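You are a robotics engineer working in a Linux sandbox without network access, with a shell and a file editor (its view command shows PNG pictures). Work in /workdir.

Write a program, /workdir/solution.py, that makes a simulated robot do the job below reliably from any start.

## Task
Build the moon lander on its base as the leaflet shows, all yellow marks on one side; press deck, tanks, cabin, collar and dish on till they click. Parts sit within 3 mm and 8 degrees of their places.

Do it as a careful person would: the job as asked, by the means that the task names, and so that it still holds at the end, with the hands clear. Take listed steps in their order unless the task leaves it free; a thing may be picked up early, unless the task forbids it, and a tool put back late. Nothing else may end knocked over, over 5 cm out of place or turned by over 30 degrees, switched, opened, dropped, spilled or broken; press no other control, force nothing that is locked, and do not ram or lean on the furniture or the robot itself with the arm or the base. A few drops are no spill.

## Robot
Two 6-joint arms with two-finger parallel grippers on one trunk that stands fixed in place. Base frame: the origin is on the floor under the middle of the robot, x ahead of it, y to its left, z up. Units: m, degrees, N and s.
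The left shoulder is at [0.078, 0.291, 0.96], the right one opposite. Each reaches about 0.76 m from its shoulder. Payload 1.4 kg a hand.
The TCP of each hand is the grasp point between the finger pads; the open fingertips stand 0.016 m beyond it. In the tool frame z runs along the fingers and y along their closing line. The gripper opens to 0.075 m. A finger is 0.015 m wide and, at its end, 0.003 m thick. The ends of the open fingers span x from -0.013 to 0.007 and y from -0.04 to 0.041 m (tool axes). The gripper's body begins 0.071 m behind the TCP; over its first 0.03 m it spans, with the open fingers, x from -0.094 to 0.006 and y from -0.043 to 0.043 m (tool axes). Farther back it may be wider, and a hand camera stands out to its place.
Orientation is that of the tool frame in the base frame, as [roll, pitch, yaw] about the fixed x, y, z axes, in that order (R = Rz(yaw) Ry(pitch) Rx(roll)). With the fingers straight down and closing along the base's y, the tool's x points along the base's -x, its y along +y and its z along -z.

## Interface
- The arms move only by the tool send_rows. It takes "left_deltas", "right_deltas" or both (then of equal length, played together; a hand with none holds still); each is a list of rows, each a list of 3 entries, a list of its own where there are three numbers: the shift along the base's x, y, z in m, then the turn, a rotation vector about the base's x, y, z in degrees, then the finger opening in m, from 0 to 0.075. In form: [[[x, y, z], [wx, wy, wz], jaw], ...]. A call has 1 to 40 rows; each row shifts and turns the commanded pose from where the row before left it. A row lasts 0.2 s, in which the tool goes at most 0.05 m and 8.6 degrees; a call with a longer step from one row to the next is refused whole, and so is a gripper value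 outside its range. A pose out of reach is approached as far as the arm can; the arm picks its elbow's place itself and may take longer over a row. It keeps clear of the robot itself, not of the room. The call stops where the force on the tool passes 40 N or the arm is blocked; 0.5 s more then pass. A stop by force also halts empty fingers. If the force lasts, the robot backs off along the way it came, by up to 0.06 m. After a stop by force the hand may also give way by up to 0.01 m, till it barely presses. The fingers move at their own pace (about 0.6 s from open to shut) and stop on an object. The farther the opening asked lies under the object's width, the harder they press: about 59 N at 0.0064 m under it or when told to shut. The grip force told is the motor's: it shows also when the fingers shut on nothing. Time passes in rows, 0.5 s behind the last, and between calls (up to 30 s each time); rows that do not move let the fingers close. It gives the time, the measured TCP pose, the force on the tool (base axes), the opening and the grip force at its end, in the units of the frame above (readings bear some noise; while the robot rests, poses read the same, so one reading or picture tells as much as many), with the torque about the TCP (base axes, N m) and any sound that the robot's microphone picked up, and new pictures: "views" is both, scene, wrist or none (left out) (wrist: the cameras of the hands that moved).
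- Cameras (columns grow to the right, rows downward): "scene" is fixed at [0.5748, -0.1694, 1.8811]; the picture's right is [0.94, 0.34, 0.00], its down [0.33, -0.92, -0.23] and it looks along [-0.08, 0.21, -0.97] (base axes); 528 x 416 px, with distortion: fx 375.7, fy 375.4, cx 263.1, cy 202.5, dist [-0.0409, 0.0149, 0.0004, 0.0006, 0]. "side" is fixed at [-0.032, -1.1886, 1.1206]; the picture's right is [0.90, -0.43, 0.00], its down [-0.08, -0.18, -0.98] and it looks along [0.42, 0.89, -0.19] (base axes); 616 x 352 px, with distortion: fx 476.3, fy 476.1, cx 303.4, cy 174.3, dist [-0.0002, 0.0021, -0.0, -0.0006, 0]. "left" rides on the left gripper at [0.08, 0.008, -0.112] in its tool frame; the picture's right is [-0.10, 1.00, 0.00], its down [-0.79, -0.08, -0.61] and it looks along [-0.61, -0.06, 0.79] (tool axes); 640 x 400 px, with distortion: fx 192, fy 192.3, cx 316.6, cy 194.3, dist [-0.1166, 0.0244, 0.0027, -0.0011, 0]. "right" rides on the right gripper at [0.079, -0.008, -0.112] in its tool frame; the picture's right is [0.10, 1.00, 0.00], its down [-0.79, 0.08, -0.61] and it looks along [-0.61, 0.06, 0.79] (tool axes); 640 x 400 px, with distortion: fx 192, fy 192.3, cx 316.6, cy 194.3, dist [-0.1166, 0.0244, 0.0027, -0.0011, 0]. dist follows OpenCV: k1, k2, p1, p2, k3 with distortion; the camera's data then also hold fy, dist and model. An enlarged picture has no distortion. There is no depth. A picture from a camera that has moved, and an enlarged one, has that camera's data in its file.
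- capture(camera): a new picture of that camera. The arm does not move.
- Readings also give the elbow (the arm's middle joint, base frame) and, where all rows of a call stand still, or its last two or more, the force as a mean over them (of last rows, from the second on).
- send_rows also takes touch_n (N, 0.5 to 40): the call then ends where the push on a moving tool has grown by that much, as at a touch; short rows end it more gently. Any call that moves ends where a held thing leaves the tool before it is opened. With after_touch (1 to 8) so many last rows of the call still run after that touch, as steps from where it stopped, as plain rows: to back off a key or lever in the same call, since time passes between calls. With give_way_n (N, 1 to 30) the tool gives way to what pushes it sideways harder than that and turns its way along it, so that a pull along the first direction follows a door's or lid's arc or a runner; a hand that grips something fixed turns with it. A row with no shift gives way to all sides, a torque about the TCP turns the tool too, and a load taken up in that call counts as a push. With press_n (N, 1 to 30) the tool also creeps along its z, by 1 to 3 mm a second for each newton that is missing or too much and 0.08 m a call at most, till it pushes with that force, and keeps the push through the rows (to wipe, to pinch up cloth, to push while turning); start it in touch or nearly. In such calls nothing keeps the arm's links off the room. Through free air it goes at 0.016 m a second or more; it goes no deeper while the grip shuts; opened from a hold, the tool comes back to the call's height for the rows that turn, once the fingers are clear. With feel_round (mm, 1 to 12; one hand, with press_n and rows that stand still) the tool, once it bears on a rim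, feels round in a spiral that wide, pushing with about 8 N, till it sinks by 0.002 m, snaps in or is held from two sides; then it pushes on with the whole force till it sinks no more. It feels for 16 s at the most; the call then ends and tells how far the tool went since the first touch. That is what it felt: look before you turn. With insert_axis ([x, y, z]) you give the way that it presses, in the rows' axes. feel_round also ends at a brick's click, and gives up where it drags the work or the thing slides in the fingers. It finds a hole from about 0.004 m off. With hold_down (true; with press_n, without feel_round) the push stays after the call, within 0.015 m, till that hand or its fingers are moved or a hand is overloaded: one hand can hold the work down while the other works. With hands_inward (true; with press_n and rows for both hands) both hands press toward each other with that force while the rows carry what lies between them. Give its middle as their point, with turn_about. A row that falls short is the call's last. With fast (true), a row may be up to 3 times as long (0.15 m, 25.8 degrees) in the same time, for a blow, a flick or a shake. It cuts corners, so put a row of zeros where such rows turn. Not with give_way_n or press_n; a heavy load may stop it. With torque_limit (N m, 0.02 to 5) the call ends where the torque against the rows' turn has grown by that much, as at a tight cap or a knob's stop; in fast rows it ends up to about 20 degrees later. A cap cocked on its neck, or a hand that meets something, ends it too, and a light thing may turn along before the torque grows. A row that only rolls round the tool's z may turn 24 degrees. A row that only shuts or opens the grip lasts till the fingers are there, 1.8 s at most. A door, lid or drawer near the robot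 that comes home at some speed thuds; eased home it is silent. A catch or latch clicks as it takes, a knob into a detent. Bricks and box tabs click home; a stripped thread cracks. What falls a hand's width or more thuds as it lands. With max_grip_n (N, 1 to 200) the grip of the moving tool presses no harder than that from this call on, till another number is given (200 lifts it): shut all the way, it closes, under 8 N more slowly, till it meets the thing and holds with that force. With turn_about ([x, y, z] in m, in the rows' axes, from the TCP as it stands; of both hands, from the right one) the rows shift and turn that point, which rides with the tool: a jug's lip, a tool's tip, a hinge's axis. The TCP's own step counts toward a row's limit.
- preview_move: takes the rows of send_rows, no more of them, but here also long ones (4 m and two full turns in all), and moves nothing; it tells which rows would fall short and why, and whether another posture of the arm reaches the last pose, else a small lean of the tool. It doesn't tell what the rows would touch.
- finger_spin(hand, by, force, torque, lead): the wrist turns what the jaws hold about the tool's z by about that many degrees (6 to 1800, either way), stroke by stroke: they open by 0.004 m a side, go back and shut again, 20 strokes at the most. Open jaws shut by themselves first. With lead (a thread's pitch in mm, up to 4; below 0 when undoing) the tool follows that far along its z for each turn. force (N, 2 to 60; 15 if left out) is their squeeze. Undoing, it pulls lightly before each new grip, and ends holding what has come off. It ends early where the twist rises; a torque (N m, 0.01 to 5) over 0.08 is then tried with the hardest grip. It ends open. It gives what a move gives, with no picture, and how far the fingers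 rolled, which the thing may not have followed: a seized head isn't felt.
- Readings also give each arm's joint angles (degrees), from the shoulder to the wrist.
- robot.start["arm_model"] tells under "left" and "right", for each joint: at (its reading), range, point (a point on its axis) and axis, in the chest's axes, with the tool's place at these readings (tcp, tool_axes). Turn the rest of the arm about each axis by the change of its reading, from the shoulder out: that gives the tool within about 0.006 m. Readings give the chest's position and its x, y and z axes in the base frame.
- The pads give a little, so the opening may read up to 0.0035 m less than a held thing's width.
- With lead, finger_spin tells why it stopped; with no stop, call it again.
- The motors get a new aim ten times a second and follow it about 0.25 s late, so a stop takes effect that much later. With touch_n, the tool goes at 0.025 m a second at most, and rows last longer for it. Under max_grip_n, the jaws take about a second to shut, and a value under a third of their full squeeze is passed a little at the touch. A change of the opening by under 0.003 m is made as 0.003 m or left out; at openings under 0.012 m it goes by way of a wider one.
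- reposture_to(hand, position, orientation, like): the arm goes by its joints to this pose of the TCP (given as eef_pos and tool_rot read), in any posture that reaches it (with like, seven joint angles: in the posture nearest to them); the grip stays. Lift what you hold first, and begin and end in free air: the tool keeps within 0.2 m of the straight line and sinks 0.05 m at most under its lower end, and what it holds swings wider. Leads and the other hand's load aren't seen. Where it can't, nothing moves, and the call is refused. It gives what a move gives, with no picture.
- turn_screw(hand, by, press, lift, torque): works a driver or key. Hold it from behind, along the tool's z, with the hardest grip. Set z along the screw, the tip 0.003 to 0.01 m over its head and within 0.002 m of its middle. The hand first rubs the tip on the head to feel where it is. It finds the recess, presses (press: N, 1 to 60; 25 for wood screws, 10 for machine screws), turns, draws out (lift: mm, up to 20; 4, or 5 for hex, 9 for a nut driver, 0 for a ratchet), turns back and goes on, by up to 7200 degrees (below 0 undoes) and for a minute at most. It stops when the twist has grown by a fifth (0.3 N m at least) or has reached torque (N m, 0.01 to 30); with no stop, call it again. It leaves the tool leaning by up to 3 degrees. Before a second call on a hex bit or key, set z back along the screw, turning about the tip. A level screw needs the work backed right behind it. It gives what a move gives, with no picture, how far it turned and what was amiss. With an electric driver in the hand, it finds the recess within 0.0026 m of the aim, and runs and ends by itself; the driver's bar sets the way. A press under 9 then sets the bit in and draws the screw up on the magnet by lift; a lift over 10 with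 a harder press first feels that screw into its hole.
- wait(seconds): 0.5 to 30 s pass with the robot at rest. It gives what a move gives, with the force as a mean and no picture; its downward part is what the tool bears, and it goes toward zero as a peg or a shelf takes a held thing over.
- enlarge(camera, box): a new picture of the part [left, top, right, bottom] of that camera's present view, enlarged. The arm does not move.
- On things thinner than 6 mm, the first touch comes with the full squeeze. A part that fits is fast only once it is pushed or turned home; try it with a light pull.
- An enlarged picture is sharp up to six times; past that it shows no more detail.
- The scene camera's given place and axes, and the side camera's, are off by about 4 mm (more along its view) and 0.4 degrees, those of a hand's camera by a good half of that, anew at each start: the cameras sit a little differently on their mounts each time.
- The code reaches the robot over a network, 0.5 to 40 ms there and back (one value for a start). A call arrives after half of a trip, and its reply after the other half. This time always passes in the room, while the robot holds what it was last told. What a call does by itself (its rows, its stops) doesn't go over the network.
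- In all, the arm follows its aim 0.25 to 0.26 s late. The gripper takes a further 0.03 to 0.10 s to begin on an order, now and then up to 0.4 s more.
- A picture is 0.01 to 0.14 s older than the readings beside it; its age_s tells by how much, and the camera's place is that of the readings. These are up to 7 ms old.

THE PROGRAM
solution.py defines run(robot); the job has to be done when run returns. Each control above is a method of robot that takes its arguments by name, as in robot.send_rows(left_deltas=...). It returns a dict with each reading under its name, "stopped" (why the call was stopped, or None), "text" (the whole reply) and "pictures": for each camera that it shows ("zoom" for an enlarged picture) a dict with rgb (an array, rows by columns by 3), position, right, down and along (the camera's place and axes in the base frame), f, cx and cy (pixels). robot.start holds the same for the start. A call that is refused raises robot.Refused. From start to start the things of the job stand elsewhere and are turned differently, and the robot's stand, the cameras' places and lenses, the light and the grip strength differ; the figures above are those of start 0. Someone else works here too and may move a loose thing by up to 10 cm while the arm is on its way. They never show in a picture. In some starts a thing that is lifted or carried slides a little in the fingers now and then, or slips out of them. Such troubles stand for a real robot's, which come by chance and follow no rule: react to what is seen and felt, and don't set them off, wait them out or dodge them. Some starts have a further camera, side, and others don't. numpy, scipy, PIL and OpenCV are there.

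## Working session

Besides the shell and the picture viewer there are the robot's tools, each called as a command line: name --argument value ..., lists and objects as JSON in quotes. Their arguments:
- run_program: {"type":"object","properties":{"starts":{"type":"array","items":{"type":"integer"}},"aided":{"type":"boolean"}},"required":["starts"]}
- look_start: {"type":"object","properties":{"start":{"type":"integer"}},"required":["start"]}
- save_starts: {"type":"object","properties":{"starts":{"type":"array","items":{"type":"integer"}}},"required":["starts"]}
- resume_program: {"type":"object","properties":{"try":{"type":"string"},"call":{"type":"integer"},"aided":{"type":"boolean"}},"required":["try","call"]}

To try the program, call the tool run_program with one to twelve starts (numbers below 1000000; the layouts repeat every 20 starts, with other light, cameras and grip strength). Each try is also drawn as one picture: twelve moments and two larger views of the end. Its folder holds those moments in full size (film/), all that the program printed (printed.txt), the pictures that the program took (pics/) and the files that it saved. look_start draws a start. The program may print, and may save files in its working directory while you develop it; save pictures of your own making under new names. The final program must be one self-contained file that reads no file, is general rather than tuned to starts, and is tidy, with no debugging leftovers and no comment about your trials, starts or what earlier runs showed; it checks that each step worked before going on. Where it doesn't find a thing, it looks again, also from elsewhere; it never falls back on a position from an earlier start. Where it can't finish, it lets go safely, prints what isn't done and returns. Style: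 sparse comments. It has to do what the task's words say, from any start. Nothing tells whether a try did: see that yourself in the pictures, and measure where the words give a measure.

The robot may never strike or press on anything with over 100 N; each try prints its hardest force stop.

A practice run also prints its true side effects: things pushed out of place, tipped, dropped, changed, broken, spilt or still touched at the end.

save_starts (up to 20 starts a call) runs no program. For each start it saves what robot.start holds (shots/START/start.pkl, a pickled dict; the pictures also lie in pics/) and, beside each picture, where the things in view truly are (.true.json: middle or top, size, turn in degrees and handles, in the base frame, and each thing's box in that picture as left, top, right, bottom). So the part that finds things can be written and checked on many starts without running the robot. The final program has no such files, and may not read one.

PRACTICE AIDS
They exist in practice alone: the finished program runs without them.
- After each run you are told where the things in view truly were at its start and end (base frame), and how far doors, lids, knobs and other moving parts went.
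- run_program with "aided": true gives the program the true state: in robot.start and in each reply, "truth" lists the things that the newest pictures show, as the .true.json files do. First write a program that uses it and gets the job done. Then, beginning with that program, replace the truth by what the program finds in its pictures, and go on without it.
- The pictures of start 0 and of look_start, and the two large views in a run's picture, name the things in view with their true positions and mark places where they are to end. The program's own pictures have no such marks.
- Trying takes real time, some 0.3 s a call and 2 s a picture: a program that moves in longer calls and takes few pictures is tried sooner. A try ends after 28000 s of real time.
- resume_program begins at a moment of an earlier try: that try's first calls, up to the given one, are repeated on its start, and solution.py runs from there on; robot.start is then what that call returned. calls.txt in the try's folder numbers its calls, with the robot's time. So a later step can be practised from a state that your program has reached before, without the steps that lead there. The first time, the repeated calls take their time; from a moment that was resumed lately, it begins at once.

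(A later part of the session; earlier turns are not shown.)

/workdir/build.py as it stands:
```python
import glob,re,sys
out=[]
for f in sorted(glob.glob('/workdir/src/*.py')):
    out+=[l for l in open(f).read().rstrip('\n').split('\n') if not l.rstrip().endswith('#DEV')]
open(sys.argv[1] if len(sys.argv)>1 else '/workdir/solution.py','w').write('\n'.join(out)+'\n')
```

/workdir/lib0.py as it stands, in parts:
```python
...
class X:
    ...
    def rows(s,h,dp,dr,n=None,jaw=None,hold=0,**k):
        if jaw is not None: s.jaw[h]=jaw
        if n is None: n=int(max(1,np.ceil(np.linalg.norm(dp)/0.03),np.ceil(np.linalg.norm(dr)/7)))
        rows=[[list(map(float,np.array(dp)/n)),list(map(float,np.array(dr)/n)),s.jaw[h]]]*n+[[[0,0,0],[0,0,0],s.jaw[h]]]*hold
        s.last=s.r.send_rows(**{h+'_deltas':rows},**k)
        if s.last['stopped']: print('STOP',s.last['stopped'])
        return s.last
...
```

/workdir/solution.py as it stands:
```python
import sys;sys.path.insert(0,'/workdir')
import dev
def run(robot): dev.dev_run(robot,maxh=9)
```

```bash
cd /workdir && python build.py && python lint.py solution.py && grep -n "DEV\|log(\|log_\|checkpoint\|open(\|pickle\|import " solution.py; grep -n "#" solution.py | grep -v "# -----" | head -20; grep -n -i "start\b\|trial\|earlier\|practice" solution.py | head; sed -n 1,330p solution.py
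```

```text
unused globals ['run']
unused method Steps pick
unused method Steps set_down
unused method Steps hand_over
unused method Steps fit
long []
lines 2628
2:import contextlib
3:import copy
4:import functools
5:import itertools
6:import re
7:from dataclasses import dataclass, field, replace
9:import cv2
10:import numpy as np
11:from scipy.optimize import least_squares
12:from scipy.spatial.transform import Rotation
665:            self.blurs[sigma] = cv2.GaussianBlur(np.log(self.rgb.astype(np.float32) + 20), (0, 0), sigma)
1468:        best = max(best, (np.log(shown + 1e-6) - cost[k], poses[k]), key=lambda pair: pair[0])
1778:        image = np.log(cv2.GaussianBlur(small.rgb.astype(np.float32), (0, 0), 0.5) + 5)
228:# A part's origin is the mouth of its socket, z points up and its yellow mark faces -x.
1011:        # Joint zeros, sag, shift of the shoulder and turn of the tool.
1689:# Ranges of brightness, red less green and blue less green, in logarithms, once the light is allowed for.
925:        self.robot, self.start, self.clicks = robot, robot.start, 0
1007:        self.read(robot.start)
1009:        self.lens = View(robot.start["pictures"][name])
1096:        self.trim, start, change = np.eye(4), self.errors, self.camera_change()
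1099:            self.errors = start + gain @ (between(self.pose @ self.mount, camera) + change @ (self.errors - start))
"""Builds the moon lander: finds every part by its shape, plans a grip, and fits it under visual control."""
import contextlib
import copy
import functools
import itertools
import re
from dataclasses import dataclass, field, replace

import cv2
import numpy as np
from scipy.optimize import least_squares
from scipy.spatial.transform import Rotation

MM = 0.001
EX, EY, EZ = np.eye(3)
HANDS = ("left", "right")


# ---------------------------------------------------------------- frames

def unit(v):
    v = np.asarray(v, float)
    return v / np.maximum(np.linalg.norm(v, axis=-1, keepdims=True), 1e-12)


def norm(v):
    return np.linalg.norm(v, axis=-1)


def rot(vector):
    """Rotation matrices of rotation vectors in radians."""
    v = np.asarray(vector, float)
    return Rotation.from_rotvec(v.reshape(-1, 3)).as_matrix().reshape(v.shape + (3,))


def turn(axis, degrees):
    return rot(np.radians(np.asarray(degrees, float))[..., None] * axis)


def rotvec(R):
    return Rotation.from_matrix(R.reshape(-1, 3, 3)).as_rotvec().reshape(R.shape[:-1])


def frame(R=np.eye(3), p=(0, 0, 0)):
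    R, p = np.asarray(R, float), np.asarray(p, float)
    T = np.zeros(np.broadcast_shapes(R.shape[:-2], p.shape[:-1]) + (4, 4))
    T[..., :3, :3], T[..., :3, 3], T[..., 3, 3] = R, p, 1
    return T


def inv(T):
    R = np.swapaxes(T[..., :3, :3], -1, -2)
    return frame(R, -(R @ T[..., :3, 3:])[..., 0])


def apply(T, points):
    return points @ np.swapaxes(T[..., :3, :3], -1, -2) + (T[..., None, :3, 3] if T.ndim > 2 else T[:3, 3])


def shifted(T, by):
    return frame(T[..., :3, :3], T[..., :3, 3] + by)


def raised(T, by):
    return shifted(T, by * EZ)


def nudged(T, twist):
    """T shifted by twist[:3] and turned about its own origin by twist[3:], both in the outer axes."""
    return frame(rot(twist[..., 3:]) @ T[..., :3, :3], T[..., :3, 3] + twist[..., :3])


def between(A, B):
    """The twist for which nudged(A, twist) is B."""
    return np.concatenate([B[..., :3, 3] - A[..., :3, 3],
                           rotvec(B[..., :3, :3] @ np.swapaxes(A[..., :3, :3], -1, -2))], -1)


def angle(a, b):
    return np.degrees(np.arccos(np.clip(np.sum(unit(a) * unit(b), -1), -1, 1)))


def swing(a, b):
    """The smallest rotation that takes direction a to direction b."""
    axis = np.cross(a, b)
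    if norm(axis) < 1e-9:
        axis = np.cross(a, EX if abs(a[0]) < 0.9 else EY)
    return turn(unit(axis), angle(a, b))


# ---------------------------------------------------------------- shapes

def ring(r, z, n=24, x=0, y=0, phase=0.0):
    a = (np.arange(n) + phase) * 2 * np.pi / n
    return np.stack([x + r * np.cos(a), y + r * np.sin(a), np.full(n, float(z))], 1)


def rect(a, b, z, x=0, y=0, cut=0):
    """Outline with half sides a and b, and corners cut off by cut."""
    quarter = [(a, b - cut), (a - cut, b)] if cut else [(a, b)]
    half = quarter + [(-u, v) for u, v in quarter[::-1]]
    return np.array([(x + u, y + v, z) for u, v in half + [(-u, -v) for u, v in half]], float)


def spun(outline, degrees):
    return outline @ turn(EZ, degrees).T


class Solid:
    """A convex body through a stack of outlines."""

    def __init__(self, rings):
        self.rings = rings
        after = np.roll(rings, -1, 1)
        self.sides = unit(np.cross(after[1:] - rings[:-1], rings[1:] - after[:-1]))
        self.caps = unit(np.cross(rings, after).sum(1)[[0, -1]]) * [[-1], [1]]
        self.normals = np.vstack([self.sides.reshape(-1, 3), self.caps])
        self.corners = rings.reshape(-1, 3)
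        self.offsets = (self.corners @ self.normals.T).max(0)
        self.centre = (self.corners.min(0) + self.corners.max(0)) / 2
        self.radius = norm(self.corners - self.centre).max()

    def distance(self, points):
        return (points @ self.normals.T - self.offsets).max(-1)

    def entry(self, eye, rays, grow=0.0):
        """After what multiple of each ray from the eye it enters the body; infinite if it passes by."""
        to, length = self.centre - eye, norm(rays)
        entry = np.full(len(rays), np.inf)
        near = np.flatnonzero(to @ to - np.maximum(rays @ to / length, 0) ** 2 < (self.radius + abs(grow)) ** 2)
        if len(near):
            slope = rays[near] @ self.normals.T
            t = (self.offsets + grow - self.normals @ eye) / np.where(abs(slope) < 1e-12, 1e-12, slope)
            enter = np.where(slope <= -1e-12, t, 0).max(1, initial=0)
            entry[near] = np.where(enter < np.where(slope > -1e-12, t, np.inf).min(1), enter, np.inf)
        return entry


class Shape:
    """Convex bodies and painted lines, given in mm, with points along every edge that a camera may see."""
    OUTLINE, CREASE, RIDGE = range(3)

    def __init__(self, step=1.0):
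        self.step, self.solids, self.colours, self.lines, self.patches, self.bands = step, [], [], [], [], []

    def loft(self, colour, *rings, creases=True):
        solid = Solid(np.array(rings) * MM)
        R, S = solid.rings, solid.sides
        faces = np.concatenate([np.broadcast_to(solid.caps[0], S[:1].shape), S,
                                np.broadcast_to(solid.caps[1], S[:1].shape)])
        for a, b, m, n in ((R, np.roll(R, -1, 1), faces[:-1], faces[1:]), (R[:-1], R[1:], np.roll(S, 1, 1), S)):
            a, b, m, n = (v.reshape(-1, 3) for v in (a, b, m, n))
            self.lines.append((a, b, m, n, (np.sum(m * n, 1) < 0.84) * creases))
        self.solids.append(solid)
        self.colours.append(colour)

    def lathe(self, colour, *profile, n=24, **where):
        self.loft(colour, *(ring(r, z, n, **where) for r, z in profile))

    def block(self, colour, a, b, z0, z1, x=0, y=0, cut=0, chamfer=0, spin=0):
        rings = [rect(a, b, z0, x, y, cut), rect(a, b, z1 - chamfer * 1.5, x, y, cut)]
        rings += [rect(a - chamfer, b - chamfer, z1, x, y, cut)] if chamfer else []
        self.loft(colour, *(spun(r, spin) for r in rings))

    def rod(self, colour, r, a, b, n=12):
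        R = swing(EZ, unit(np.subtract(b, a)))
        self.loft(colour, ring(r, 0, n) @ R.T + a, ring(r, 0, n) @ R.T + b)

    def mark(self, outline, facing=None, colour=None, kind=CREASE, closed=True):
        """A line on a surface; with a colour, the outline of a patch."""
        a, b = outline * MM, np.roll(outline, -1, 0) * MM
        if not closed:
            a, b = a[:-1], b[:-1]
        n = unit((a + b) * [1, 1, 0]) if facing is None else np.tile(unit(facing), (len(a), 1))
        self.lines.append((a, b, n, n, np.full(len(a), kind)))
        if colour:
            self.patches.append((colour, a, n[0]))

    def band(self, colour, r, low, high):
        self.mark(ring(r, low))
        self.mark(ring(r, high))
        self.bands.append((colour, low * MM, high * MM))

    def finish(self):
        a, b, m, n, kind = (np.concatenate(v) for v in zip(*self.lines))
        count = np.ceil(norm(b - a) / (self.step * MM)).astype(int).clip(1)
        k = np.repeat(np.arange(len(a)), count)
        part = (np.arange(len(k)) - (np.cumsum(count) - count)[k] + 0.5) / count[k]
        self.points = a[k] + (b - a)[k] * part[:, None]
        self.spans = (b - a)[k] / count[k, None]
        self.face_a, self.face_b, self.kind = m[k], n[k], kind[k]
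        self.lot = (np.arange(len(k)) * 0.6180339887) % 1
        self.corners = np.vstack([s.corners for s in self.solids])
        self.low, self.high = self.corners.min(0), self.corners.max(0)
        self.centre = (self.low + self.high) / 2
        self.radius = norm(self.corners - self.centre).max()
        return self

    def sample(self, count):
        return self.points[self.lot < count / len(self.lot)]

    def hides(self, eye, points, grow):
        hidden = np.zeros(len(points), bool)
        rays, to = unit(points - eye), self.centre - eye
        near = np.flatnonzero(norm(to - np.maximum(rays @ to, 0)[:, None] * rays) < self.radius + abs(grow))
        if len(near):
            hidden[near] = np.any([s.entry(eye, points[near] - eye, grow) < 1 for s in self.solids], 0)
        return hidden

    def cast(self, eye, rays):
        """Where the rays from the eye meet the shape, as multiples of them, and its colour there."""
        entries = np.array([s.entry(eye, rays) for s in self.solids])
        depth, colours = entries.min(0), np.array(self.colours, object)[entries.argmin(0)]
        points = eye + rays * np.minimum(depth, 9)[:, None]
        for colour, low, high in self.bands:
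            colours[(low < points[:, 2]) & (points[:, 2] < high)] = colour
        for colour, outline, facing in self.patches:
            inward = np.cross(facing, np.roll(outline, -1, 0) - outline)
            sides = points @ inward.T - (outline * inward).sum(1)
            colours[(abs((points - outline[0]) @ facing) < MM) & (abs(np.sign(sides).sum(1)) == len(outline))] = colour
        return depth, colours

    def distance(self, points):
        return np.min([s.distance(points) for s in self.solids], 0)


# ---------------------------------------------------------------- the kit, in mm
# A part's origin is the mouth of its socket, z points up and its yellow mark faces -x.

def line(*points):
    return np.array(points, float)


def mat_shape():
    s = Shape(3.0)
    s.block("mat", 160, 400, -2, 0)
    s.block("wood", 160, 400, -9, -2)
    for y in range(-380, 381, 20):
        y += (-0.15, 0.16, -0.31, 0, 0.31)[y // 20 % 5]
        s.mark(line((-140, y, 0), (140, y, 0)), EZ, kind=Shape.RIDGE, closed=False)
    for x in range(-140, 141, 20):
        s.mark(line((x, -380, 0), (x, 380, 0)), EZ, kind=Shape.RIDGE, closed=False)
    s.mark(rect(6.7, 57.4, 0, -149.6, 323.2), EZ, "label")
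    return s.finish()


def base_shape():
    s = Shape(1.5)
    s.block("dark", 97.4, 94.8, 0, 12.5, x=-6.4)
    s.block("moon", 89.5, 91.8, 12.5, 15.3, x=-0.7)
    s.lathe("dark", (13, 15.3), (13, 23.6))
    s.lathe("dark", (8.95, 23.6), (8.95, 55.9), (8, 57.8))
    s.block("dark", 4, 6, 57.8, 73.7, chamfer=1.1)
    s.block("dark", 3, 6, 15.3, 21.4, x=-77, chamfer=0.9)
    s.mark(rect(5.1, 35.2, 12.6, -97.1), EZ, "yellow")
    return s.finish()


def rack_shape():
    s = Shape(1.5)
    s.block("wood", 9.9, 89.9, 0, 53.8)
    for y in (-72, -24, 24, 72):
        s.block("wood", 2.8, 2.8, 53.8, 60, y=y, chamfer=0.7)
    return s.finish()


def bell_shape():
    s = Shape()
    s.lathe("dark", (25.1, 0), (24.7, 5.3))
    s.lathe("dark", (23.5, 5.3), (22, 11))
    s.lathe("dark", (20.8, 11), (15.1, 24))
    s.lathe("chrome", (15.1, 24), (15.1, 33.7))
    s.mark(ring(9.45, 33.7), EZ)
    return s.finish()


def tank_shape(colour):
    s = Shape()
    s.lathe(colour, (10.9, 0), (12.75, 2.5), (13.08, 3.3), (13.08, 20.5), (12.57, 22), (10.74, 25), (7.77, 27), (3, 28))
    s.band("chrome", 13.08, 10.8, 13.9)
    s.mark(ring(4.3, 0), -EZ)
    return s.finish()


def collar_shape():
    s = Shape()
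    s.lathe("copper", (14.1, 0), (14.1, 13.15))
    s.lathe("chrome", (3, 13.15), (3, 19.9), (2.04, 21.2), n=16)
    s.band("dark", 14.1, 3.86, 5.82)
    s.mark(ring(4.3, 0), -EZ, "dark")
    return s.finish()


def dish_shape():
    s = Shape()
    s.lathe("chrome", (10, 0), (10, 12))
    s.lathe("white", (10, 12), (18.5, 15.6), (19.1, 25.1))
    s.mark(ring(17.5, 25.1), EZ)
    return s.finish()


def rover_shape():
    s = Shape()
    s.block("white", 17, 8, 0, 17.7)
    for x, side in itertools.product((-11, 0, 11), (-1, 1)):
        s.rod("dark", 4.5, (x, side * 8, 4.66), (x, side * 11.05, 4.66), 16)
    s.mark(rect(14.1, 6.6, 18.35), EZ, "red")
    return s.finish()


KNEE, ANKLE = np.array([19.15, 0, 4.75]), np.array([38.05, 0, -50])


def leg_shape():
    s = Shape()
    s.block("chrome", 7.85, 7.85, 0, 13.75, cut=1.37)
    s.mark(rect(3.5, 3.5, 13.75), EZ)
    s.mark(rect(3.5, 3.5, 0), -EZ)
    middle = KNEE + 0.52 * (ANKLE - KNEE)
    s.rod("chrome", 2.2, (7, 0, 6.5), KNEE)
    s.rod("gold", 2.96, KNEE, middle)
    s.rod("chrome", 2.03, middle, ANKLE)
    s.lathe("gold", (7.95, -54), (10, -51.1), (10, -50.3), x=ANKLE[0])
    return s.finish()


def wing_shape():
    s = Shape()
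    s.block("chrome", 7.9, 8.9, 0, 13.75, cut=1.46)
    s.mark(rect(3.4, 3.4, 13.75), EZ)
```

```bash
cd /workdir && cp solution.py solution_built.py && cp -r src src_045
```

```text
(no output)
```

run_program --starts '[140,141,143,144,146,147,148]'

```text
start 140: the program ran to its end; ended at 1342 s after 1027 calls; force stops 0; side effects: none; picture: runs/045_start140/film.png
truly, at the start (base frame, m): engine bell middle [0.404, 0.196, 0.766], turned -93.0 degrees; landing leg middle [0.406, -0.183, 0.758], turned 109.0 degrees; landing leg middle [0.596, -0.08, 0.758], turned 4.0 degrees; landing leg middle [0.573, -0.314, 0.754], turned 19.0 degrees; landing leg middle [0.573, -0.2, 0.758], turned -42.0 degrees; solar wing middle [0.502, -0.077, 0.756], turned -11.0 degrees; solar wing middle [0.391, 0.036, 0.756], turned -84.0 degrees; moon rover middle [0.508, -0.267, 0.758], turned -28.0 degrees; descent deck middle [0.62, 0.285, 0.774], turned -4.0 degrees; orange lander tank middle [0.703, 0.469, 0.753], turned -83.0 degrees; orange lander tank middle [0.393, 0.283, 0.763], turned 44.0 degrees; white lander tank middle [0.408, 0.472, 0.763], turned 117.0 degrees; white lander tank middle [0.409, 0.375, 0.763], turned 52.0 degrees; crew cabin middle [0.541, 0.458, 0.772], turned -169.0 degrees; docking collar middle [0.444, -0.288, 0.759], turned 121.0 degrees; dish antenna middle [0.503, -0.203, 0.761], turned 28.0 degrees
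truly, at the end (base frame, m): engine bell middle [0.55, 0.1, 0.79], turned 0.0 degrees; landing leg middle [0.5, 0.151, 0.799], turned 134.0 degrees; landing leg middle [0.601, 0.151, 0.799], turned 46.0 degrees; landing leg middle [0.601, 0.049, 0.799], turned -45.0 degrees; landing leg middle [0.499, 0.05, 0.799], turned -137.0 degrees; solar wing middle [0.55, 0.023, 0.86], turned -90.0 degrees; solar wing middle [0.551, 0.177, 0.86], turned 90.0 degrees; moon rover middle [0.474, 0.1, 0.774], turned -90.0 degrees; descent deck middle [0.55, 0.1, 0.833], turned -90.0 degrees; orange lander tank middle [0.55, 0.06, 0.833], turned 153.0 degrees; orange lander tank middle [0.551, 0.14, 0.833], turned -81.0 degrees; white lander tank middle [0.59, 0.1, 0.833], turned 148.0 degrees; white lander tank middle [0.51, 0.1, 0.833], turned -20.0 degrees; crew cabin middle [0.55, 0.1, 0.873], turned -90.0 degrees; docking collar middle [0.55, 0.1, 0.9], turned -167.0 degrees; dish antenna middle [0.55, 0.1, 0.916], turned 23.0 degrees
The lander is built.

start 141: the program ran to its end; ended at 1258 s after 925 calls; force stops 0; side effects: none; picture: runs/045_start141/film.png
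truly, at the start (base frame, m): engine bell middle [0.347, 0.05, 0.766], turned 9.0 degrees; landing leg middle [0.555, -0.252, 0.758], turned -144.0 degrees; landing leg middle [0.582, -0.46, 0.754], turned 174.0 degrees; landing leg middle [0.415, -0.346, 0.758], turned 31.0 degrees; landing leg middle [0.353, -0.305, 0.758], turned -69.0 degrees; solar wing middle [0.441, -0.212, 0.756], turned -138.0 degrees; solar wing middle [0.337, -0.225, 0.756], turned -112.0 degrees; moon rover middle [0.348, -0.405, 0.758], turned -57.0 degrees; descent deck middle [0.535, 0.145, 0.774], turned -90.0 degrees; orange lander tank middle [0.491, 0.388, 0.754], turned 39.0 degrees; orange lander tank middle [0.32, 0.207, 0.763], turned -66.0 degrees; white lander tank middle [0.556, 0.266, 0.763], turned -86.0 degrees; white lander tank middle [0.41, 0.213, 0.763], turned -176.0 degrees; crew cabin middle [0.58, 0.376, 0.77], turned -105.0 degrees; docking collar middle [0.48, -0.458, 0.756], turned 68.0 degrees; dish antenna middle [0.52, -0.301, 0.761], turned 4.0 degrees
truly, at the end (base frame, m): engine bell middle [0.5, -0.05, 0.79], turned -63.0 degrees; landing leg middle [0.45, -0.101, 0.799], turned -135.0 degrees; landing leg middle [0.552, -0.101, 0.799], turned -45.0 degrees; landing leg middle [0.551, 0.001, 0.799], turned 46.0 degrees; landing leg middle [0.449, 0.0, 0.799], turned 136.0 degrees; solar wing middle [0.501, -0.127, 0.86], turned -90.0 degrees; solar wing middle [0.501, 0.027, 0.86], turned 90.0 degrees; moon rover middle [0.424, -0.05, 0.774], turned -90.0 degrees; descent deck middle [0.501, -0.05, 0.833], turned -90.0 degrees; orange lander tank middle [0.501, -0.01, 0.833], turned -6.0 degrees; orange lander tank middle [0.501, -0.09, 0.833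], turned -61.0 degrees; white lander tank middle [0.461, -0.05, 0.833], turned -102.0 degrees; white lander tank middle [0.541, -0.05, 0.833], turned -133.0 degrees; crew cabin middle [0.501, -0.05, 0.873], turned -90.0 degrees; docking collar middle [0.501, -0.05, 0.9], turned -126.0 degrees; dish antenna middle [0.501, -0.05, 0.916], turned 18.0 degrees
The lander is built.

start 143: the program ran to its end; ended at 1950 s after 1549 calls; force stops 4, the hardest at 49 N; side effects: none; picture: runs/045_start143/film.png
truly, at the start (base frame, m): engine bell middle [0.426, 0.064, 0.766], turned -177.0 degrees; landing leg middle [0.457, -0.243, 0.758], turned 101.0 degrees; landing leg middle [0.642, -0.258, 0.758], turned 177.0 degrees; landing leg middle [0.573, -0.39, 0.754], turned -173.0 degrees; landing leg middle [0.609, -0.346, 0.758], turned 87.0 degrees; solar wing middle [0.531, -0.174, 0.756], turned -99.0 degrees; solar wing middle [0.435, -0.113, 0.756], turned 179.0 degrees; moon rover middle [0.637, -0.311, 0.758], turned -12.0 degrees; descent deck middle [0.65, 0.184, 0.774], turned -2.0 degrees; orange lander tank middle [0.559, 0.293, 0.763], turned 29.0 degrees; orange lander tank middle [0.519, 0.193, 0.763], turned -178.0 degrees; white lander tank middle [0.525, 0.343, 0.763], turned 32.0 degrees; white lander tank middle [0.427, 0.207, 0.763], turned -179.0 degrees; crew cabin middle [0.621, 0.422, 0.768], turned -162.0 degrees; docking collar middle [0.514, -0.3, 0.759], turned -1.0 degrees; dish antenna middle [0.458, -0.374, 0.761], turned 14.0 degrees
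truly, at the end (base frame, m): engine bell middle [0.6, 0.0, 0.79], turned 161.0 degrees; landing leg middle [0.012, 0.168, 0.055], turned 128.0 degrees; landing leg middle [0.549, 0.05, 0.799], turned 138.0 degrees; landing leg middle [0.651, 0.051, 0.799], turned 45.0 degrees; landing leg middle [0.548, -0.05, 0.799], turned -140.0 degrees; solar wing middle [0.532, -0.174, 0.756], turned -99.0 degrees; solar wing middle [0.435, -0.113, 0.756], turned 179.0 degrees; moon rover middle [0.523, 0.0, 0.774], turned 91.0 degrees; descent deck middle [0.6, 0.0, 0.833], turned -90.0 degrees; orange lander tank middle [0.559, 0.293, 0.763], turned 29.0 degrees; orange lander tank middle [0.519, 0.193, 0.763], turned -178.0 degrees; white lander tank middle [0.525, 0.343, 0.763], turned 32.0 degrees; white lander tank middle [0.427, 0.207, 0.763], turned -179.0 degrees; crew cabin middle [0.621, 0.423, 0.768], turned -162.0 degrees; docking collar middle [0.514, -0.3, 0.759], turned -1.0 degrees; dish antenna middle [0.458, -0.374, 0.761], turned 14.0 degrees
Trying again: the left arm was stopped
Trying again: the right arm cannot reach
Trying again: the right arm was stopped
Trying again: the right arm was stopped
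Trying again: the right arm was stopped
Trying again: there is no way on with the leg
Trying again: there is no way on with the leg
Trying again: there is no way on with the leg
Trying again: there is no way on with the leg
Trying again: the leg is not where it was
Trying again: there is no way on with the leg
Trying again: there is no way on with the leg
Trying again: there is no way on with the leg
Trying again: there is no way on with the leg
Trying again: there is no way on with the leg
Trying again: there is no way on with the leg
Trying again: there is no way on with the leg
Giving up: there is no way on with the leg
Not fitted: leg, white tank, white tank, orange tank, orange tank, cabin, wing, wing, collar, dish

start 144: the program ran to its end; ended at 1332 s after 962 calls; force stops 0; side effects: none; picture: runs/045_start144/film.png
truly, at the start (base frame, m): engine bell middle [0.505, 0.28, 0.766], turned 10.0 degrees; landing leg middle [0.513, -0.113, 0.758], turned -107.0 degrees; landing leg middle [0.665, -0.146, 0.783], turned -180.0 degrees; landing leg middle [0.457, -0.082, 0.758], turned -127.0 degrees; landing leg middle [0.577, -0.308, 0.754], turned 19.0 degrees; solar wing middle [0.422, -0.004, 0.756], turned -105.0 degrees; solar wing middle [0.427, 0.126, 0.756], turned 145.0 degrees; moon rover middle [0.471, -0.24, 0.758], turned 53.0 degrees; descent deck middle [0.653, 0.312, 0.774], turned 12.0 degrees; orange lander tank middle [0.383, 0.473, 0.753], turned 88.0 degrees; orange lander tank middle [0.387, 0.296, 0.753], turned 90.0 degrees; white lander tank middle [0.477, 0.596, 0.754], turned 80.0 degrees; white lander tank middle [0.512, 0.347, 0.763], turned 175.0 degrees; crew cabin middle [0.67, 0.506, 0.772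], turned 53.0 degrees; docking collar middle [0.565, -0.217, 0.759], turned 7.0 degrees; dish antenna middle [0.494, -0.324, 0.755], turned -157.0 degrees
truly, at the end (base frame, m): engine bell middle [0.601, 0.101, 0.79], turned -29.0 degrees; landing leg middle [0.651, 0.151, 0.799], turned 46.0 degrees; landing leg middle [0.55, 0.05, 0.799], turned -136.0 degrees; landing leg middle [0.551, 0.151, 0.799], turned 135.0 degrees; landing leg middle [0.651, 0.049, 0.799], turned -45.0 degrees; solar wing middle [0.601, 0.023, 0.86], turned -90.0 degrees; solar wing middle [0.601, 0.177, 0.86], turned 90.0 degrees; moon rover middle [0.524, 0.1, 0.774], turned 90.0 degrees; descent deck middle [0.601, 0.1, 0.833], turned -90.0 degrees; orange lander tank middle [0.601, 0.14, 0.833], turned 162.0 degrees; orange lander tank middle [0.601, 0.06, 0.833], turned -61.0 degrees; white lander tank middle [0.641, 0.1, 0.833], turned 77.0 degrees; white lander tank middle [0.561, 0.1, 0.833], turned -153.0 degrees; crew cabin middle [0.601, 0.1, 0.873], turned -90.0 degrees; docking collar middle [0.601, 0.1, 0.9], turned -41.0 degrees; dish antenna middle [0.601, 0.1, 0.916], turned 4.0 degrees
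The lander is built.

start 146: the program ran to its end; ended at 2083 s after 1944 calls; force stops 0; side effects: none; picture: runs/045_start146/film.png
truly, at the start (base frame, m): engine bell middle [0.45, 0.062, 0.766], turned 53.0 degrees; landing leg middle [0.527, -0.484, 0.758], turned -87.0 degrees; landing leg middle [0.615, -0.346, 0.783], turned -180.0 degrees; landing leg middle [0.406, -0.361, 0.758], turned 102.0 degrees; landing leg middle [0.601, -0.458, 0.758], turned 16.0 degrees; solar wing middle [0.503, -0.283, 0.756], turned 63.0 degrees; solar wing middle [0.391, -0.249, 0.756], turned 176.0 degrees; moon rover middle [0.466, -0.492, 0.758], turned -134.0 degrees; descent deck middle [0.585, 0.095, 0.774], turned -90.0 degrees; orange lander tank middle [0.417, 0.335, 0.754], turned 11.0 degrees; orange lander tank middle [0.344, 0.066, 0.752], turned -98.0 degrees; white lander tank middle [0.363, 0.247, 0.763], turned -28.0 degrees; white lander tank middle [0.332, 0.002, 0.752], turned 93.0 degrees; crew cabin middle [0.591, 0.234, 0.772], turned -33.0 degrees; docking collar middle [0.489, -0.412, 0.759], turned 174.0 degrees; dish antenna middle [0.408, -0.472, 0.761], turned 166.0 degrees
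truly, at the end (base frame, m): engine bell middle [0.525, -0.018, 0.79], turned 9.0 degrees; landing leg middle [0.592, -0.044, 0.799], turned -20.0 degrees; landing leg middle [0.498, -0.086, 0.799], turned -111.0 degrees; landing leg middle [0.551, 0.049, 0.799], turned 69.0 degrees; landing leg middle [0.458, 0.007, 0.799], turned 159.0 degrees; solar wing middle [0.556, -0.089, 0.86], turned -66.0 degrees; solar wing middle [0.494, 0.052, 0.86], turned 114.0 degrees; moon rover middle [0.454, -0.05, 0.774], turned -66.0 degrees; descent deck middle [0.525, -0.019, 0.833], turned -67.0 degrees; orange lander tank middle [0.509, 0.018, 0.833], turned -85.0 degrees; orange lander tank middle [0.541, -0.055, 0.833], turned -127.0 degrees; white lander tank middle [0.488, -0.035, 0.833], turned -82.0 degrees; white lander tank middle [0.561, -0.003, 0.833], turned -148.0 degrees; crew cabin middle [0.525, -0.019, 0.873], turned -66.0 degrees; docking collar middle [0.525, -0.019, 0.9], turned -134.0 degrees; dish antenna middle [0.408, -0.472, 0.761], turned 166.0 degrees
Trying again: the right camera does not show the white tank
Trying again: the wing is not where it was
Trying again: the collar does not go home
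Trying again: the collar does not go home
Trying again: the right camera does not show what it should
Trying again: the right arm was stopped
Trying again: there is no way on with the collar
Trying again: there is no way on with the collar
Trying again: there is no way on with the collar
Trying again: there is no way on with the collar
Trying again: there is no way on with the collar
Trying again: there is no way on with the collar
Trying again: there is no way on with the collar
Giving up: there is no way on with the collar
Not fitted: collar, dish

start 147: the program ran to its end; ended at 1446 s after 1023 calls; force stops 0; side effects: none; picture: runs/045_start147/film.png
truly, at the start (base frame, m): engine bell middle [0.514, 0.172, 0.766], turned 145.0 degrees; landing leg middle [0.568, -0.359, 0.758], turned -131.0 degrees; landing leg middle [0.665, -0.246, 0.783], turned -180.0 degrees; landing leg middle [0.473, -0.251, 0.758], turned -69.0 degrees; landing leg middle [0.647, -0.345, 0.758], turned 11.0 degrees; solar wing middle [0.501, -0.153, 0.756], turned -179.0 degrees; solar wing middle [0.432, -0.066, 0.756], turned -33.0 degrees; moon rover middle [0.548, -0.221, 0.758], turned 164.0 degrees; descent deck middle [0.656, 0.212, 0.774], turned -12.0 degrees; orange lander tank middle [0.65, 0.443, 0.754], turned -158.0 degrees; orange lander tank middle [0.432, 0.18, 0.763], turned -105.0 degrees; white lander tank middle [0.391, 0.342, 0.753], turned 82.0 degrees; white lander tank middle [0.458, 0.272, 0.763], turned -77.0 degrees; crew cabin middle [0.551, 0.496, 0.763], turned 175.0 degrees; docking collar middle [0.653, -0.295, 0.759], turned 168.0 degrees; dish antenna middle [0.468, -0.377, 0.761], turned -128.0 degrees
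truly, at the end (base frame, m): engine bell middle [0.6, 0.0, 0.79], turned 165.0 degrees; landing leg middle [0.651, 0.051, 0.799], turned 46.0 degrees; landing leg middle [0.55, -0.05, 0.799], turned -136.0 degrees; landing leg middle [0.55, 0.051, 0.799], turned 136.0 degrees; landing leg middle [0.652, -0.051, 0.799], turned -45.0 degrees; solar wing middle [0.601, -0.077, 0.86], turned -90.0 degrees; solar wing middle [0.601, 0.077, 0.86], turned 90.0 degrees; moon rover middle [0.524, 0.0, 0.774], turned 89.0 degrees; descent deck middle [0.601, 0.0, 0.833], turned -90.0 degrees; orange lander tank middle [0.601, 0.04, 0.833], turned 111.0 degrees; orange lander tank middle [0.601, -0.04, 0.833], turned -122.0 degrees; white lander tank middle [0.641, 0.0, 0.833], turned 139.0 degrees; white lander tank middle [0.561, 0.0, 0.833], turned 26.0 degrees; crew cabin middle [0.601, 0.0, 0.873], turned -90.0 degrees; docking collar middle [0.601, 0.0, 0.9], turned -146.0 degrees; dish antenna middle [0.601, 0.0, 0.916], turned -108.0 degrees
Trying again: the white tank is not where it was
The lander is built.

start 148: the program ran to its end; ended at 1136 s after 832 calls; force stops 0; side effects: none; picture: runs/045_start148/film.png
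truly, at the start (base frame, m): engine bell middle [0.281, 0.077, 0.766], turned 78.0 degrees; landing leg middle [0.513, -0.228, 0.783], turned -120.0 degrees; landing leg middle [0.386, -0.255, 0.758], turned -79.0 degrees; landing leg middle [0.515, -0.294, 0.783], turned -180.0 degrees; landing leg middle [0.514, -0.384, 0.754], turned -122.0 degrees; solar wing middle [0.417, -0.17, 0.756], turned -80.0 degrees; solar wing middle [0.292, -0.024, 0.756], turned 122.0 degrees; moon rover middle [0.31, -0.278, 0.758], turned -42.0 degrees; descent deck middle [0.485, 0.195, 0.774], turned -90.0 degrees; orange lander tank middle [0.4, 0.376, 0.763], turned -49.0 degrees; orange lander tank middle [0.319, 0.263, 0.763], turned 124.0 degrees; white lander tank middle [0.346, 0.45, 0.754], turned 3.0 degrees; white lander tank middle [0.29, 0.217, 0.763], turned 167.0 degrees; crew cabin middle [0.589, 0.447, 0.763], turned -5.0 degrees; docking collar middle [0.324, -0.356, 0.759], turned 15.0 degrees; dish antenna middle [0.39, -0.396, 0.761], turned -141.0 degrees
truly, at the end (base frame, m): engine bell middle [0.451, 0.0, 0.79], turned -80.0 degrees; landing leg middle [0.4, -0.051, 0.799], turned -134.0 degrees; landing leg middle [0.501, -0.051, 0.799], turned -45.0 degrees; landing leg middle [0.4, 0.051, 0.799], turned 136.0 degrees; landing leg middle [0.502, 0.05, 0.799], turned 45.0 degrees; solar wing middle [0.45, -0.077, 0.86], turned -90.0 degrees; solar wing middle [0.451, 0.077, 0.86], turned 90.0 degrees; moon rover middle [0.373, 0.0, 0.774], turned -89.0 degrees; descent deck middle [0.451, 0.0, 0.833], turned -90.0 degrees; orange lander tank middle [0.45, -0.04, 0.833], turned -100.0 degrees; orange lander tank middle [0.451, 0.04, 0.833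], turned 99.0 degrees; white lander tank middle [0.491, 0.0, 0.833], turned -16.0 degrees; white lander tank middle [0.411, 0.0, 0.833], turned -91.0 degrees; crew cabin middle [0.451, 0.0, 0.873], turned -90.0 degrees; docking collar middle [0.451, 0.0, 0.9], turned -64.0 degrees; dish antenna middle [0.451, 0.0, 0.916], turned -55.0 degrees
The lander is built.
```

```bash
cd /workdir; ls runs/045_start143; ls runs/045_start143/pics | wc -l; ls runs/045_start143/pics | head -5;  ls runs/045_start143/pics | tail -5; head -5 runs/045_start143/calls.txt | cut -c1-300; grep -n -i "stopped\|thud\|heard" runs/045_start143/calls.txt | cut -c1-260 | head -20; echo; grep -n -i "stopped\|thud\|heard" runs/045_start146/calls.txt | cut -c1-260 | head -20
```

```text
calls.txt
film
film.png
pics
printed.txt
solution.py
2176
000_left.json
000_left.png
000_right.json
000_right.png
000_scene.json
997_zoom.png
998_zoom.json
998_zoom.png
999_zoom.json
999_zoom.png
1 0.8 s reposture_to
2 3.1 s send_rows
3 3.9 s reposture_to
4 6.2 s send_rows
5 6.2 s capture
```

View /workdir/runs/045_start143/film.png

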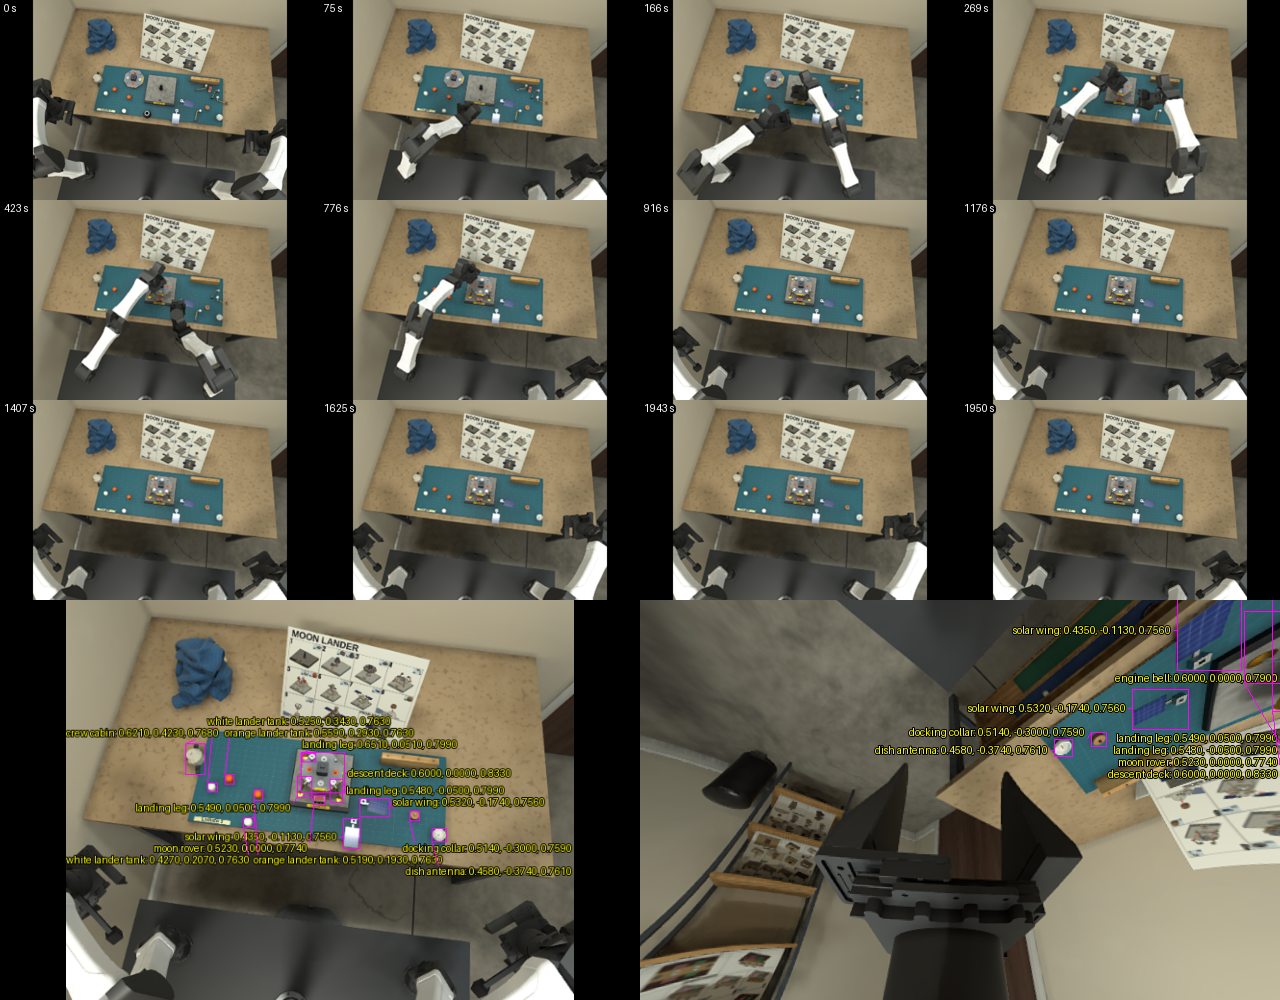

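View /workdir/runs/045_start146/film.png

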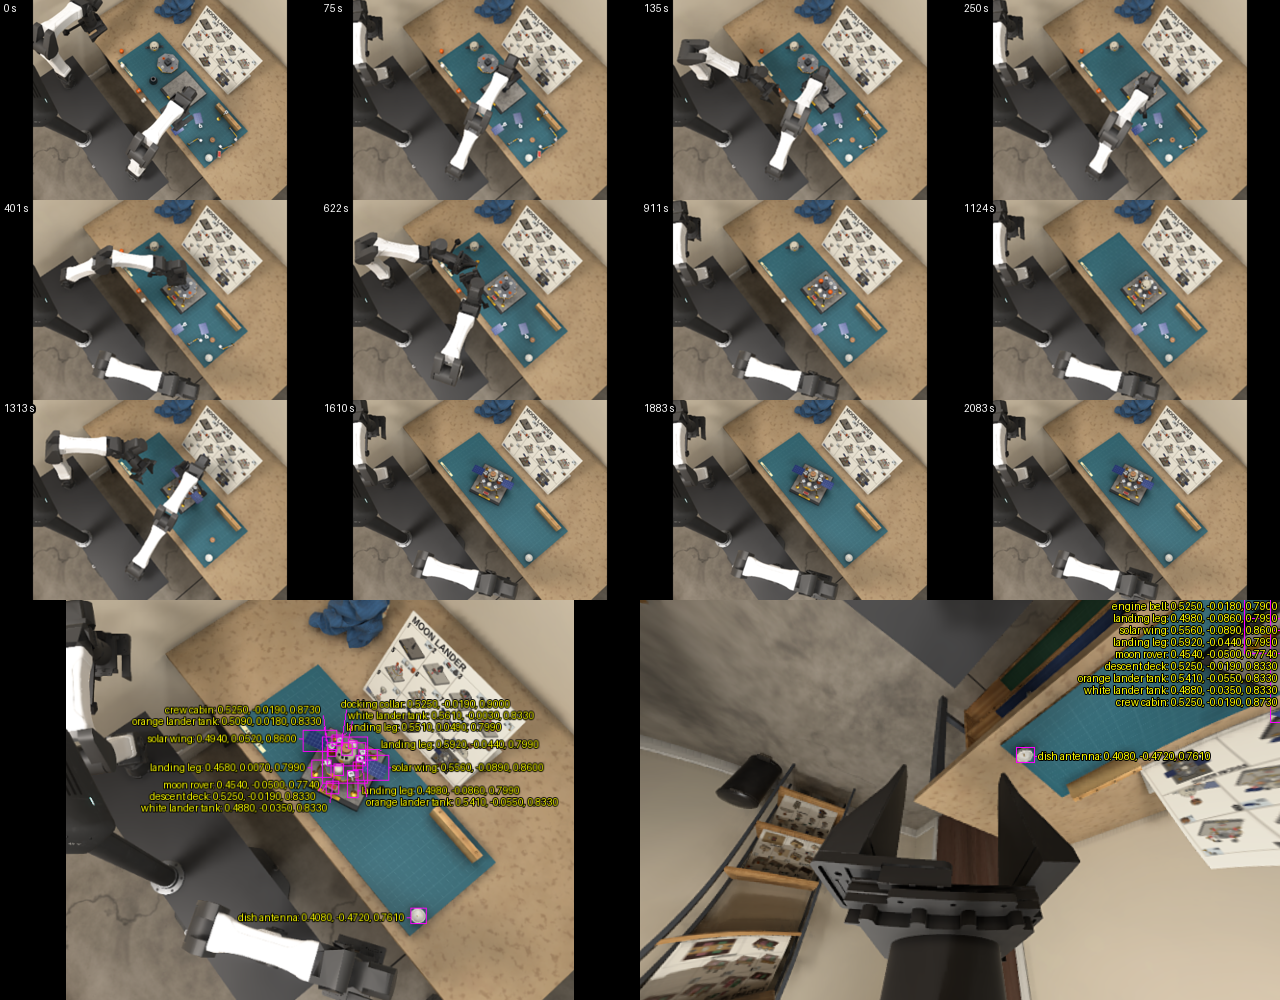

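```bash
cd /workdir && cat runs/045_start146/pics/999_zoom.json; echo; cat > bp.py <<'E'
# bp.py RUN t0 t1 [cols scale every] : lists calls of a built run with picture numbers; montage of pictures
import sys,glob,json,cv2,numpy as np
run,t0,t1=sys.argv[1],float(sys.argv[2]),float(sys.argv[3])
n=0;rows=[]
for l in open(f'runs/{run}/calls.txt'):
    p=l.split();c,t,name=int(p[0]),float(p[1]),p[3]
    pic=None
    if name in('capture','enlarge'): n+=1;pic=n
    rows.append((c,t,name,pic,' '.join(p[4:])))
sel=[r for r in rows if t0<=r[1]<=t1]
if len(sys.argv)==4:
    out=[]
    for c,t,name,pic,rest in sel:
        out.append(f'p{pic}' if pic else f'\n{c} {t} {name} {rest}')
    print(' '.join(out))
else:
    cols,scale=int(sys.argv[4]),float(sys.argv[5]);want=[int(a) for a in sys.argv[6:]]
    ims=[]
    for c,t,name,pic,rest in sel:
        if pic and (not want or pic in want):
            f=glob.glob(f'runs/{run}/pics/{pic:03d}_*.png')[0];im=cv2.resize(cv2.imread(f),(int(640*scale),int(400*scale)),interpolation=cv2.INTER_AREA)
            im=np.clip(im*1.3,0,255).astype(np.uint8)
            cv2.putText(im,f'p{pic} c{c} {t}',(3,14),0,.45,(0,255,255),1);ims.append(im)
    ims+=[0*ims[0]]*(-len(ims)%cols)
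    cv2.imwrite('v/a.png',np.vstack([np.hstack(ims[i:i+cols]) for i in range(0,len(ims),cols)]))
E
python bp.py 045_start146 1340 1615
```

```text
997 1340.8 send_rows  p468 p469 
1000 1342.7 send_rows  p470 p471 
1003 1344.5 send_rows  p472 p473 
1006 1346.5 send_rows  p474 p475 
1009 1348.5 send_rows  p476 p477 
1012 1351.0 send_rows  p478 p479 
1015 1353.5 send_rows  
1016 1354.5 send_rows  p480 p481 
1019 1356.7 send_rows  
1020 1357.5 send_rows  p482 p483 
1023 1359.7 send_rows  
1024 1360.9 send_rows  
1025 1362.7 send_rows  p484 p485 
1028 1367.7 send_rows  
1029 1374.8 send_rows  
1030 1375.5 reposture_to  p486 p487 
1033 1377.8 send_rows  
1034 1379.7 send_rows  p488 
1036 1381.4 send_rows  
1037 1382.5 send_rows  
1038 1384.3 send_rows  p489 
1040 1388.9 send_rows  
1041 1389.7 reposture_to  p490 
1043 1396.1 send_rows  
1044 1396.8 reposture_to  p491 p492 p493 
1048 1399.0 send_rows  p494 p495 
1051 1400.8 send_rows  p496 p497 
1054 1402.7 send_rows  p498 p499 
1057 1404.5 send_rows  p500 p501 
1060 1406.2 send_rows  p502 p503 
1063 1408.8 send_rows  p504 p505 
1066 1411.2 send_rows  
1067 1412.2 send_rows  p506 p507 
1070 1414.4 send_rows  p508 p509 
1073 1417.4 send_rows  
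1074 1418.9 send_rows  
1075 1420.5 send_rows  
1076 1422.0 send_rows  
1077 1423.9 send_rows  p510 p511 
1080 1426.9 send_rows  
1081 1428.4 send_rows  
1082 1429.9 send_rows  
1083 1431.5 send_rows  
1084 1433.2 send_rows  p512 p513 
1087 1436.2 send_rows  
1088 1437.8 send_rows  
1089 1439.3 send_rows  
1090 1440.8 send_rows  
1091 1442.7 send_rows  p514 p515 
1094 1448.3 send_rows  
1095 1449.3 send_rows  
1096 1451.2 send_rows  p516 
1098 1453.7 send_rows  
1099 1454.4 reposture_to  p517 
1101 1460.5 send_rows  
1102 1461.3 reposture_to  p518 p519 p520 
1106 1463.3 send_rows  p521 p522 
1109 1465.1 send_rows  p523 p524 
1112 1466.9 send_rows  p525 p526 
1115 1468.7 send_rows  p527 p528 
1118 1470.6 send_rows  p529 p530 
1121 1472.4 send_rows  p531 p532 
1124 1474.2 send_rows  p533 p534 
1127 1476.0 send_rows  p535 p536 
1130 1477.8 send_rows  p537 p538 
1133 1479.6 send_rows  p539 p540 
1136 1481.4 send_rows  p541 p542 
1139 1484.5 send_rows  
1140 1486.0 send_rows  
1141 1487.5 send_rows  
1142 1489.1 send_rows  
1143 1490.8 send_rows  p543 p544 
1146 1493.8 send_rows  
1147 1495.4 send_rows  
1148 1496.9 send_rows  
1149 1498.5 send_rows  
1150 1500.2 send_rows  p545 p546 
1153 1503.2 send_rows  
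1154 1504.8 send_rows  
1155 1506.3 send_rows  
1156 1507.9 send_rows  
1157 1509.6 send_rows  p547 p548 
1160 1514.8 send_rows  
1161 1515.8 send_rows  
1162 1517.5 send_rows  p549 
1164 1520.6 send_rows  
1165 1521.3 reposture_to  p550 
1167 1522.7 send_rows  
1168 1524.7 send_rows  p551 
1170 1532.2 send_rows  
1171 1533.0 reposture_to  
1172 1533.9 send_rows  
1173 1535.0 send_rows  
1174 1537.0 send_rows  
1175 1542.9 send_rows  p552 p553 p554 p555 p556 p557 p558 p559 p560 p561 p562 p563 p564 p565 p566 p567 p568 
1193 1553.7 send_rows  
1194 1554.5 reposture_to  p569 p570 p571 p572 p573 p574 p575 p576 p577 p578 p579 p580 p581 p582 p583 
1210 1563.5 send_rows  
1211 1568.7 send_rows  
1212 1569.4 reposture_to  p584 p585 p586 p587 p588 p589 p590 p591 p592 p593 p594 p595 p596 p597 p598 p599 p600 p601 p602 p603 p604 
1234 1581.5 send_rows  
1235 1584.8 send_rows  
1236 1585.5 reposture_to  p605 p606 p607 p608 p609 p610 p611 p612 p613 p614 
1247 1592.8 send_rows  
1248 1597.3 send_rows  
1249 1598.0 reposture_to  p615 p616 p617 p618 p619 p620 p621 p622 p623 p624 p625 p626 p627 p628 p629 p630 p631 
1267 1603.7 send_rows  
1268 1604.6 send_rows  
1269 1606.3 send_rows  
1270 1610.3 send_rows  p632 p633 p634 p635 p636 p637 p638 p639 p640 p641 p642 p643 p644 p645 p646 p647 p648cat: runs/045_start146/pics/999_zoom.json: No such file or directory
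```

```bash
cd /workdir && ls runs/045_start146/pics | grep png | sort -n | sed -n '1,8p;505,512p' | tr '\n' ' '; ls runs/045_start146/pics | grep png | sort -n | tail -1; grep -c "capture\|enlarge" runs/045_start146/calls.txt; python bp.py 045_start146 1380 1530 4 0.75 489 502 503 504 505 506 507 508 509 510 511 514 515 516 541 542 543 544 547 548
```

```text
000_left.png 000_right.png 000_scene.png 000_side.png 006_scene.png 007_zoom.png 008_zoom.png 009_zoom.png 1115_zoom.png 1117_zoom.png 1118_zoom.png 1120_zoom.png 1121_zoom.png 1124_zoom.png 1125_zoom.png 1127_zoom.png 2002_zoom.png
1200Traceback (most recent call last):
  File "/workdir/bp.py", line 21, in <module>
    f=glob.glob(f'runs/{run}/pics/{pic:03d}_*.png')[0];im=cv2.resize(cv2.imread(f),(int(640*scale),int(400*scale)),interpolation=cv2.INTER_AREA)
      ~~~~~~~~~~~~~~~~~~~~~~~~~~~~~~~~~~~~~~~~~~~~~^^^
IndexError: list index out of range
```

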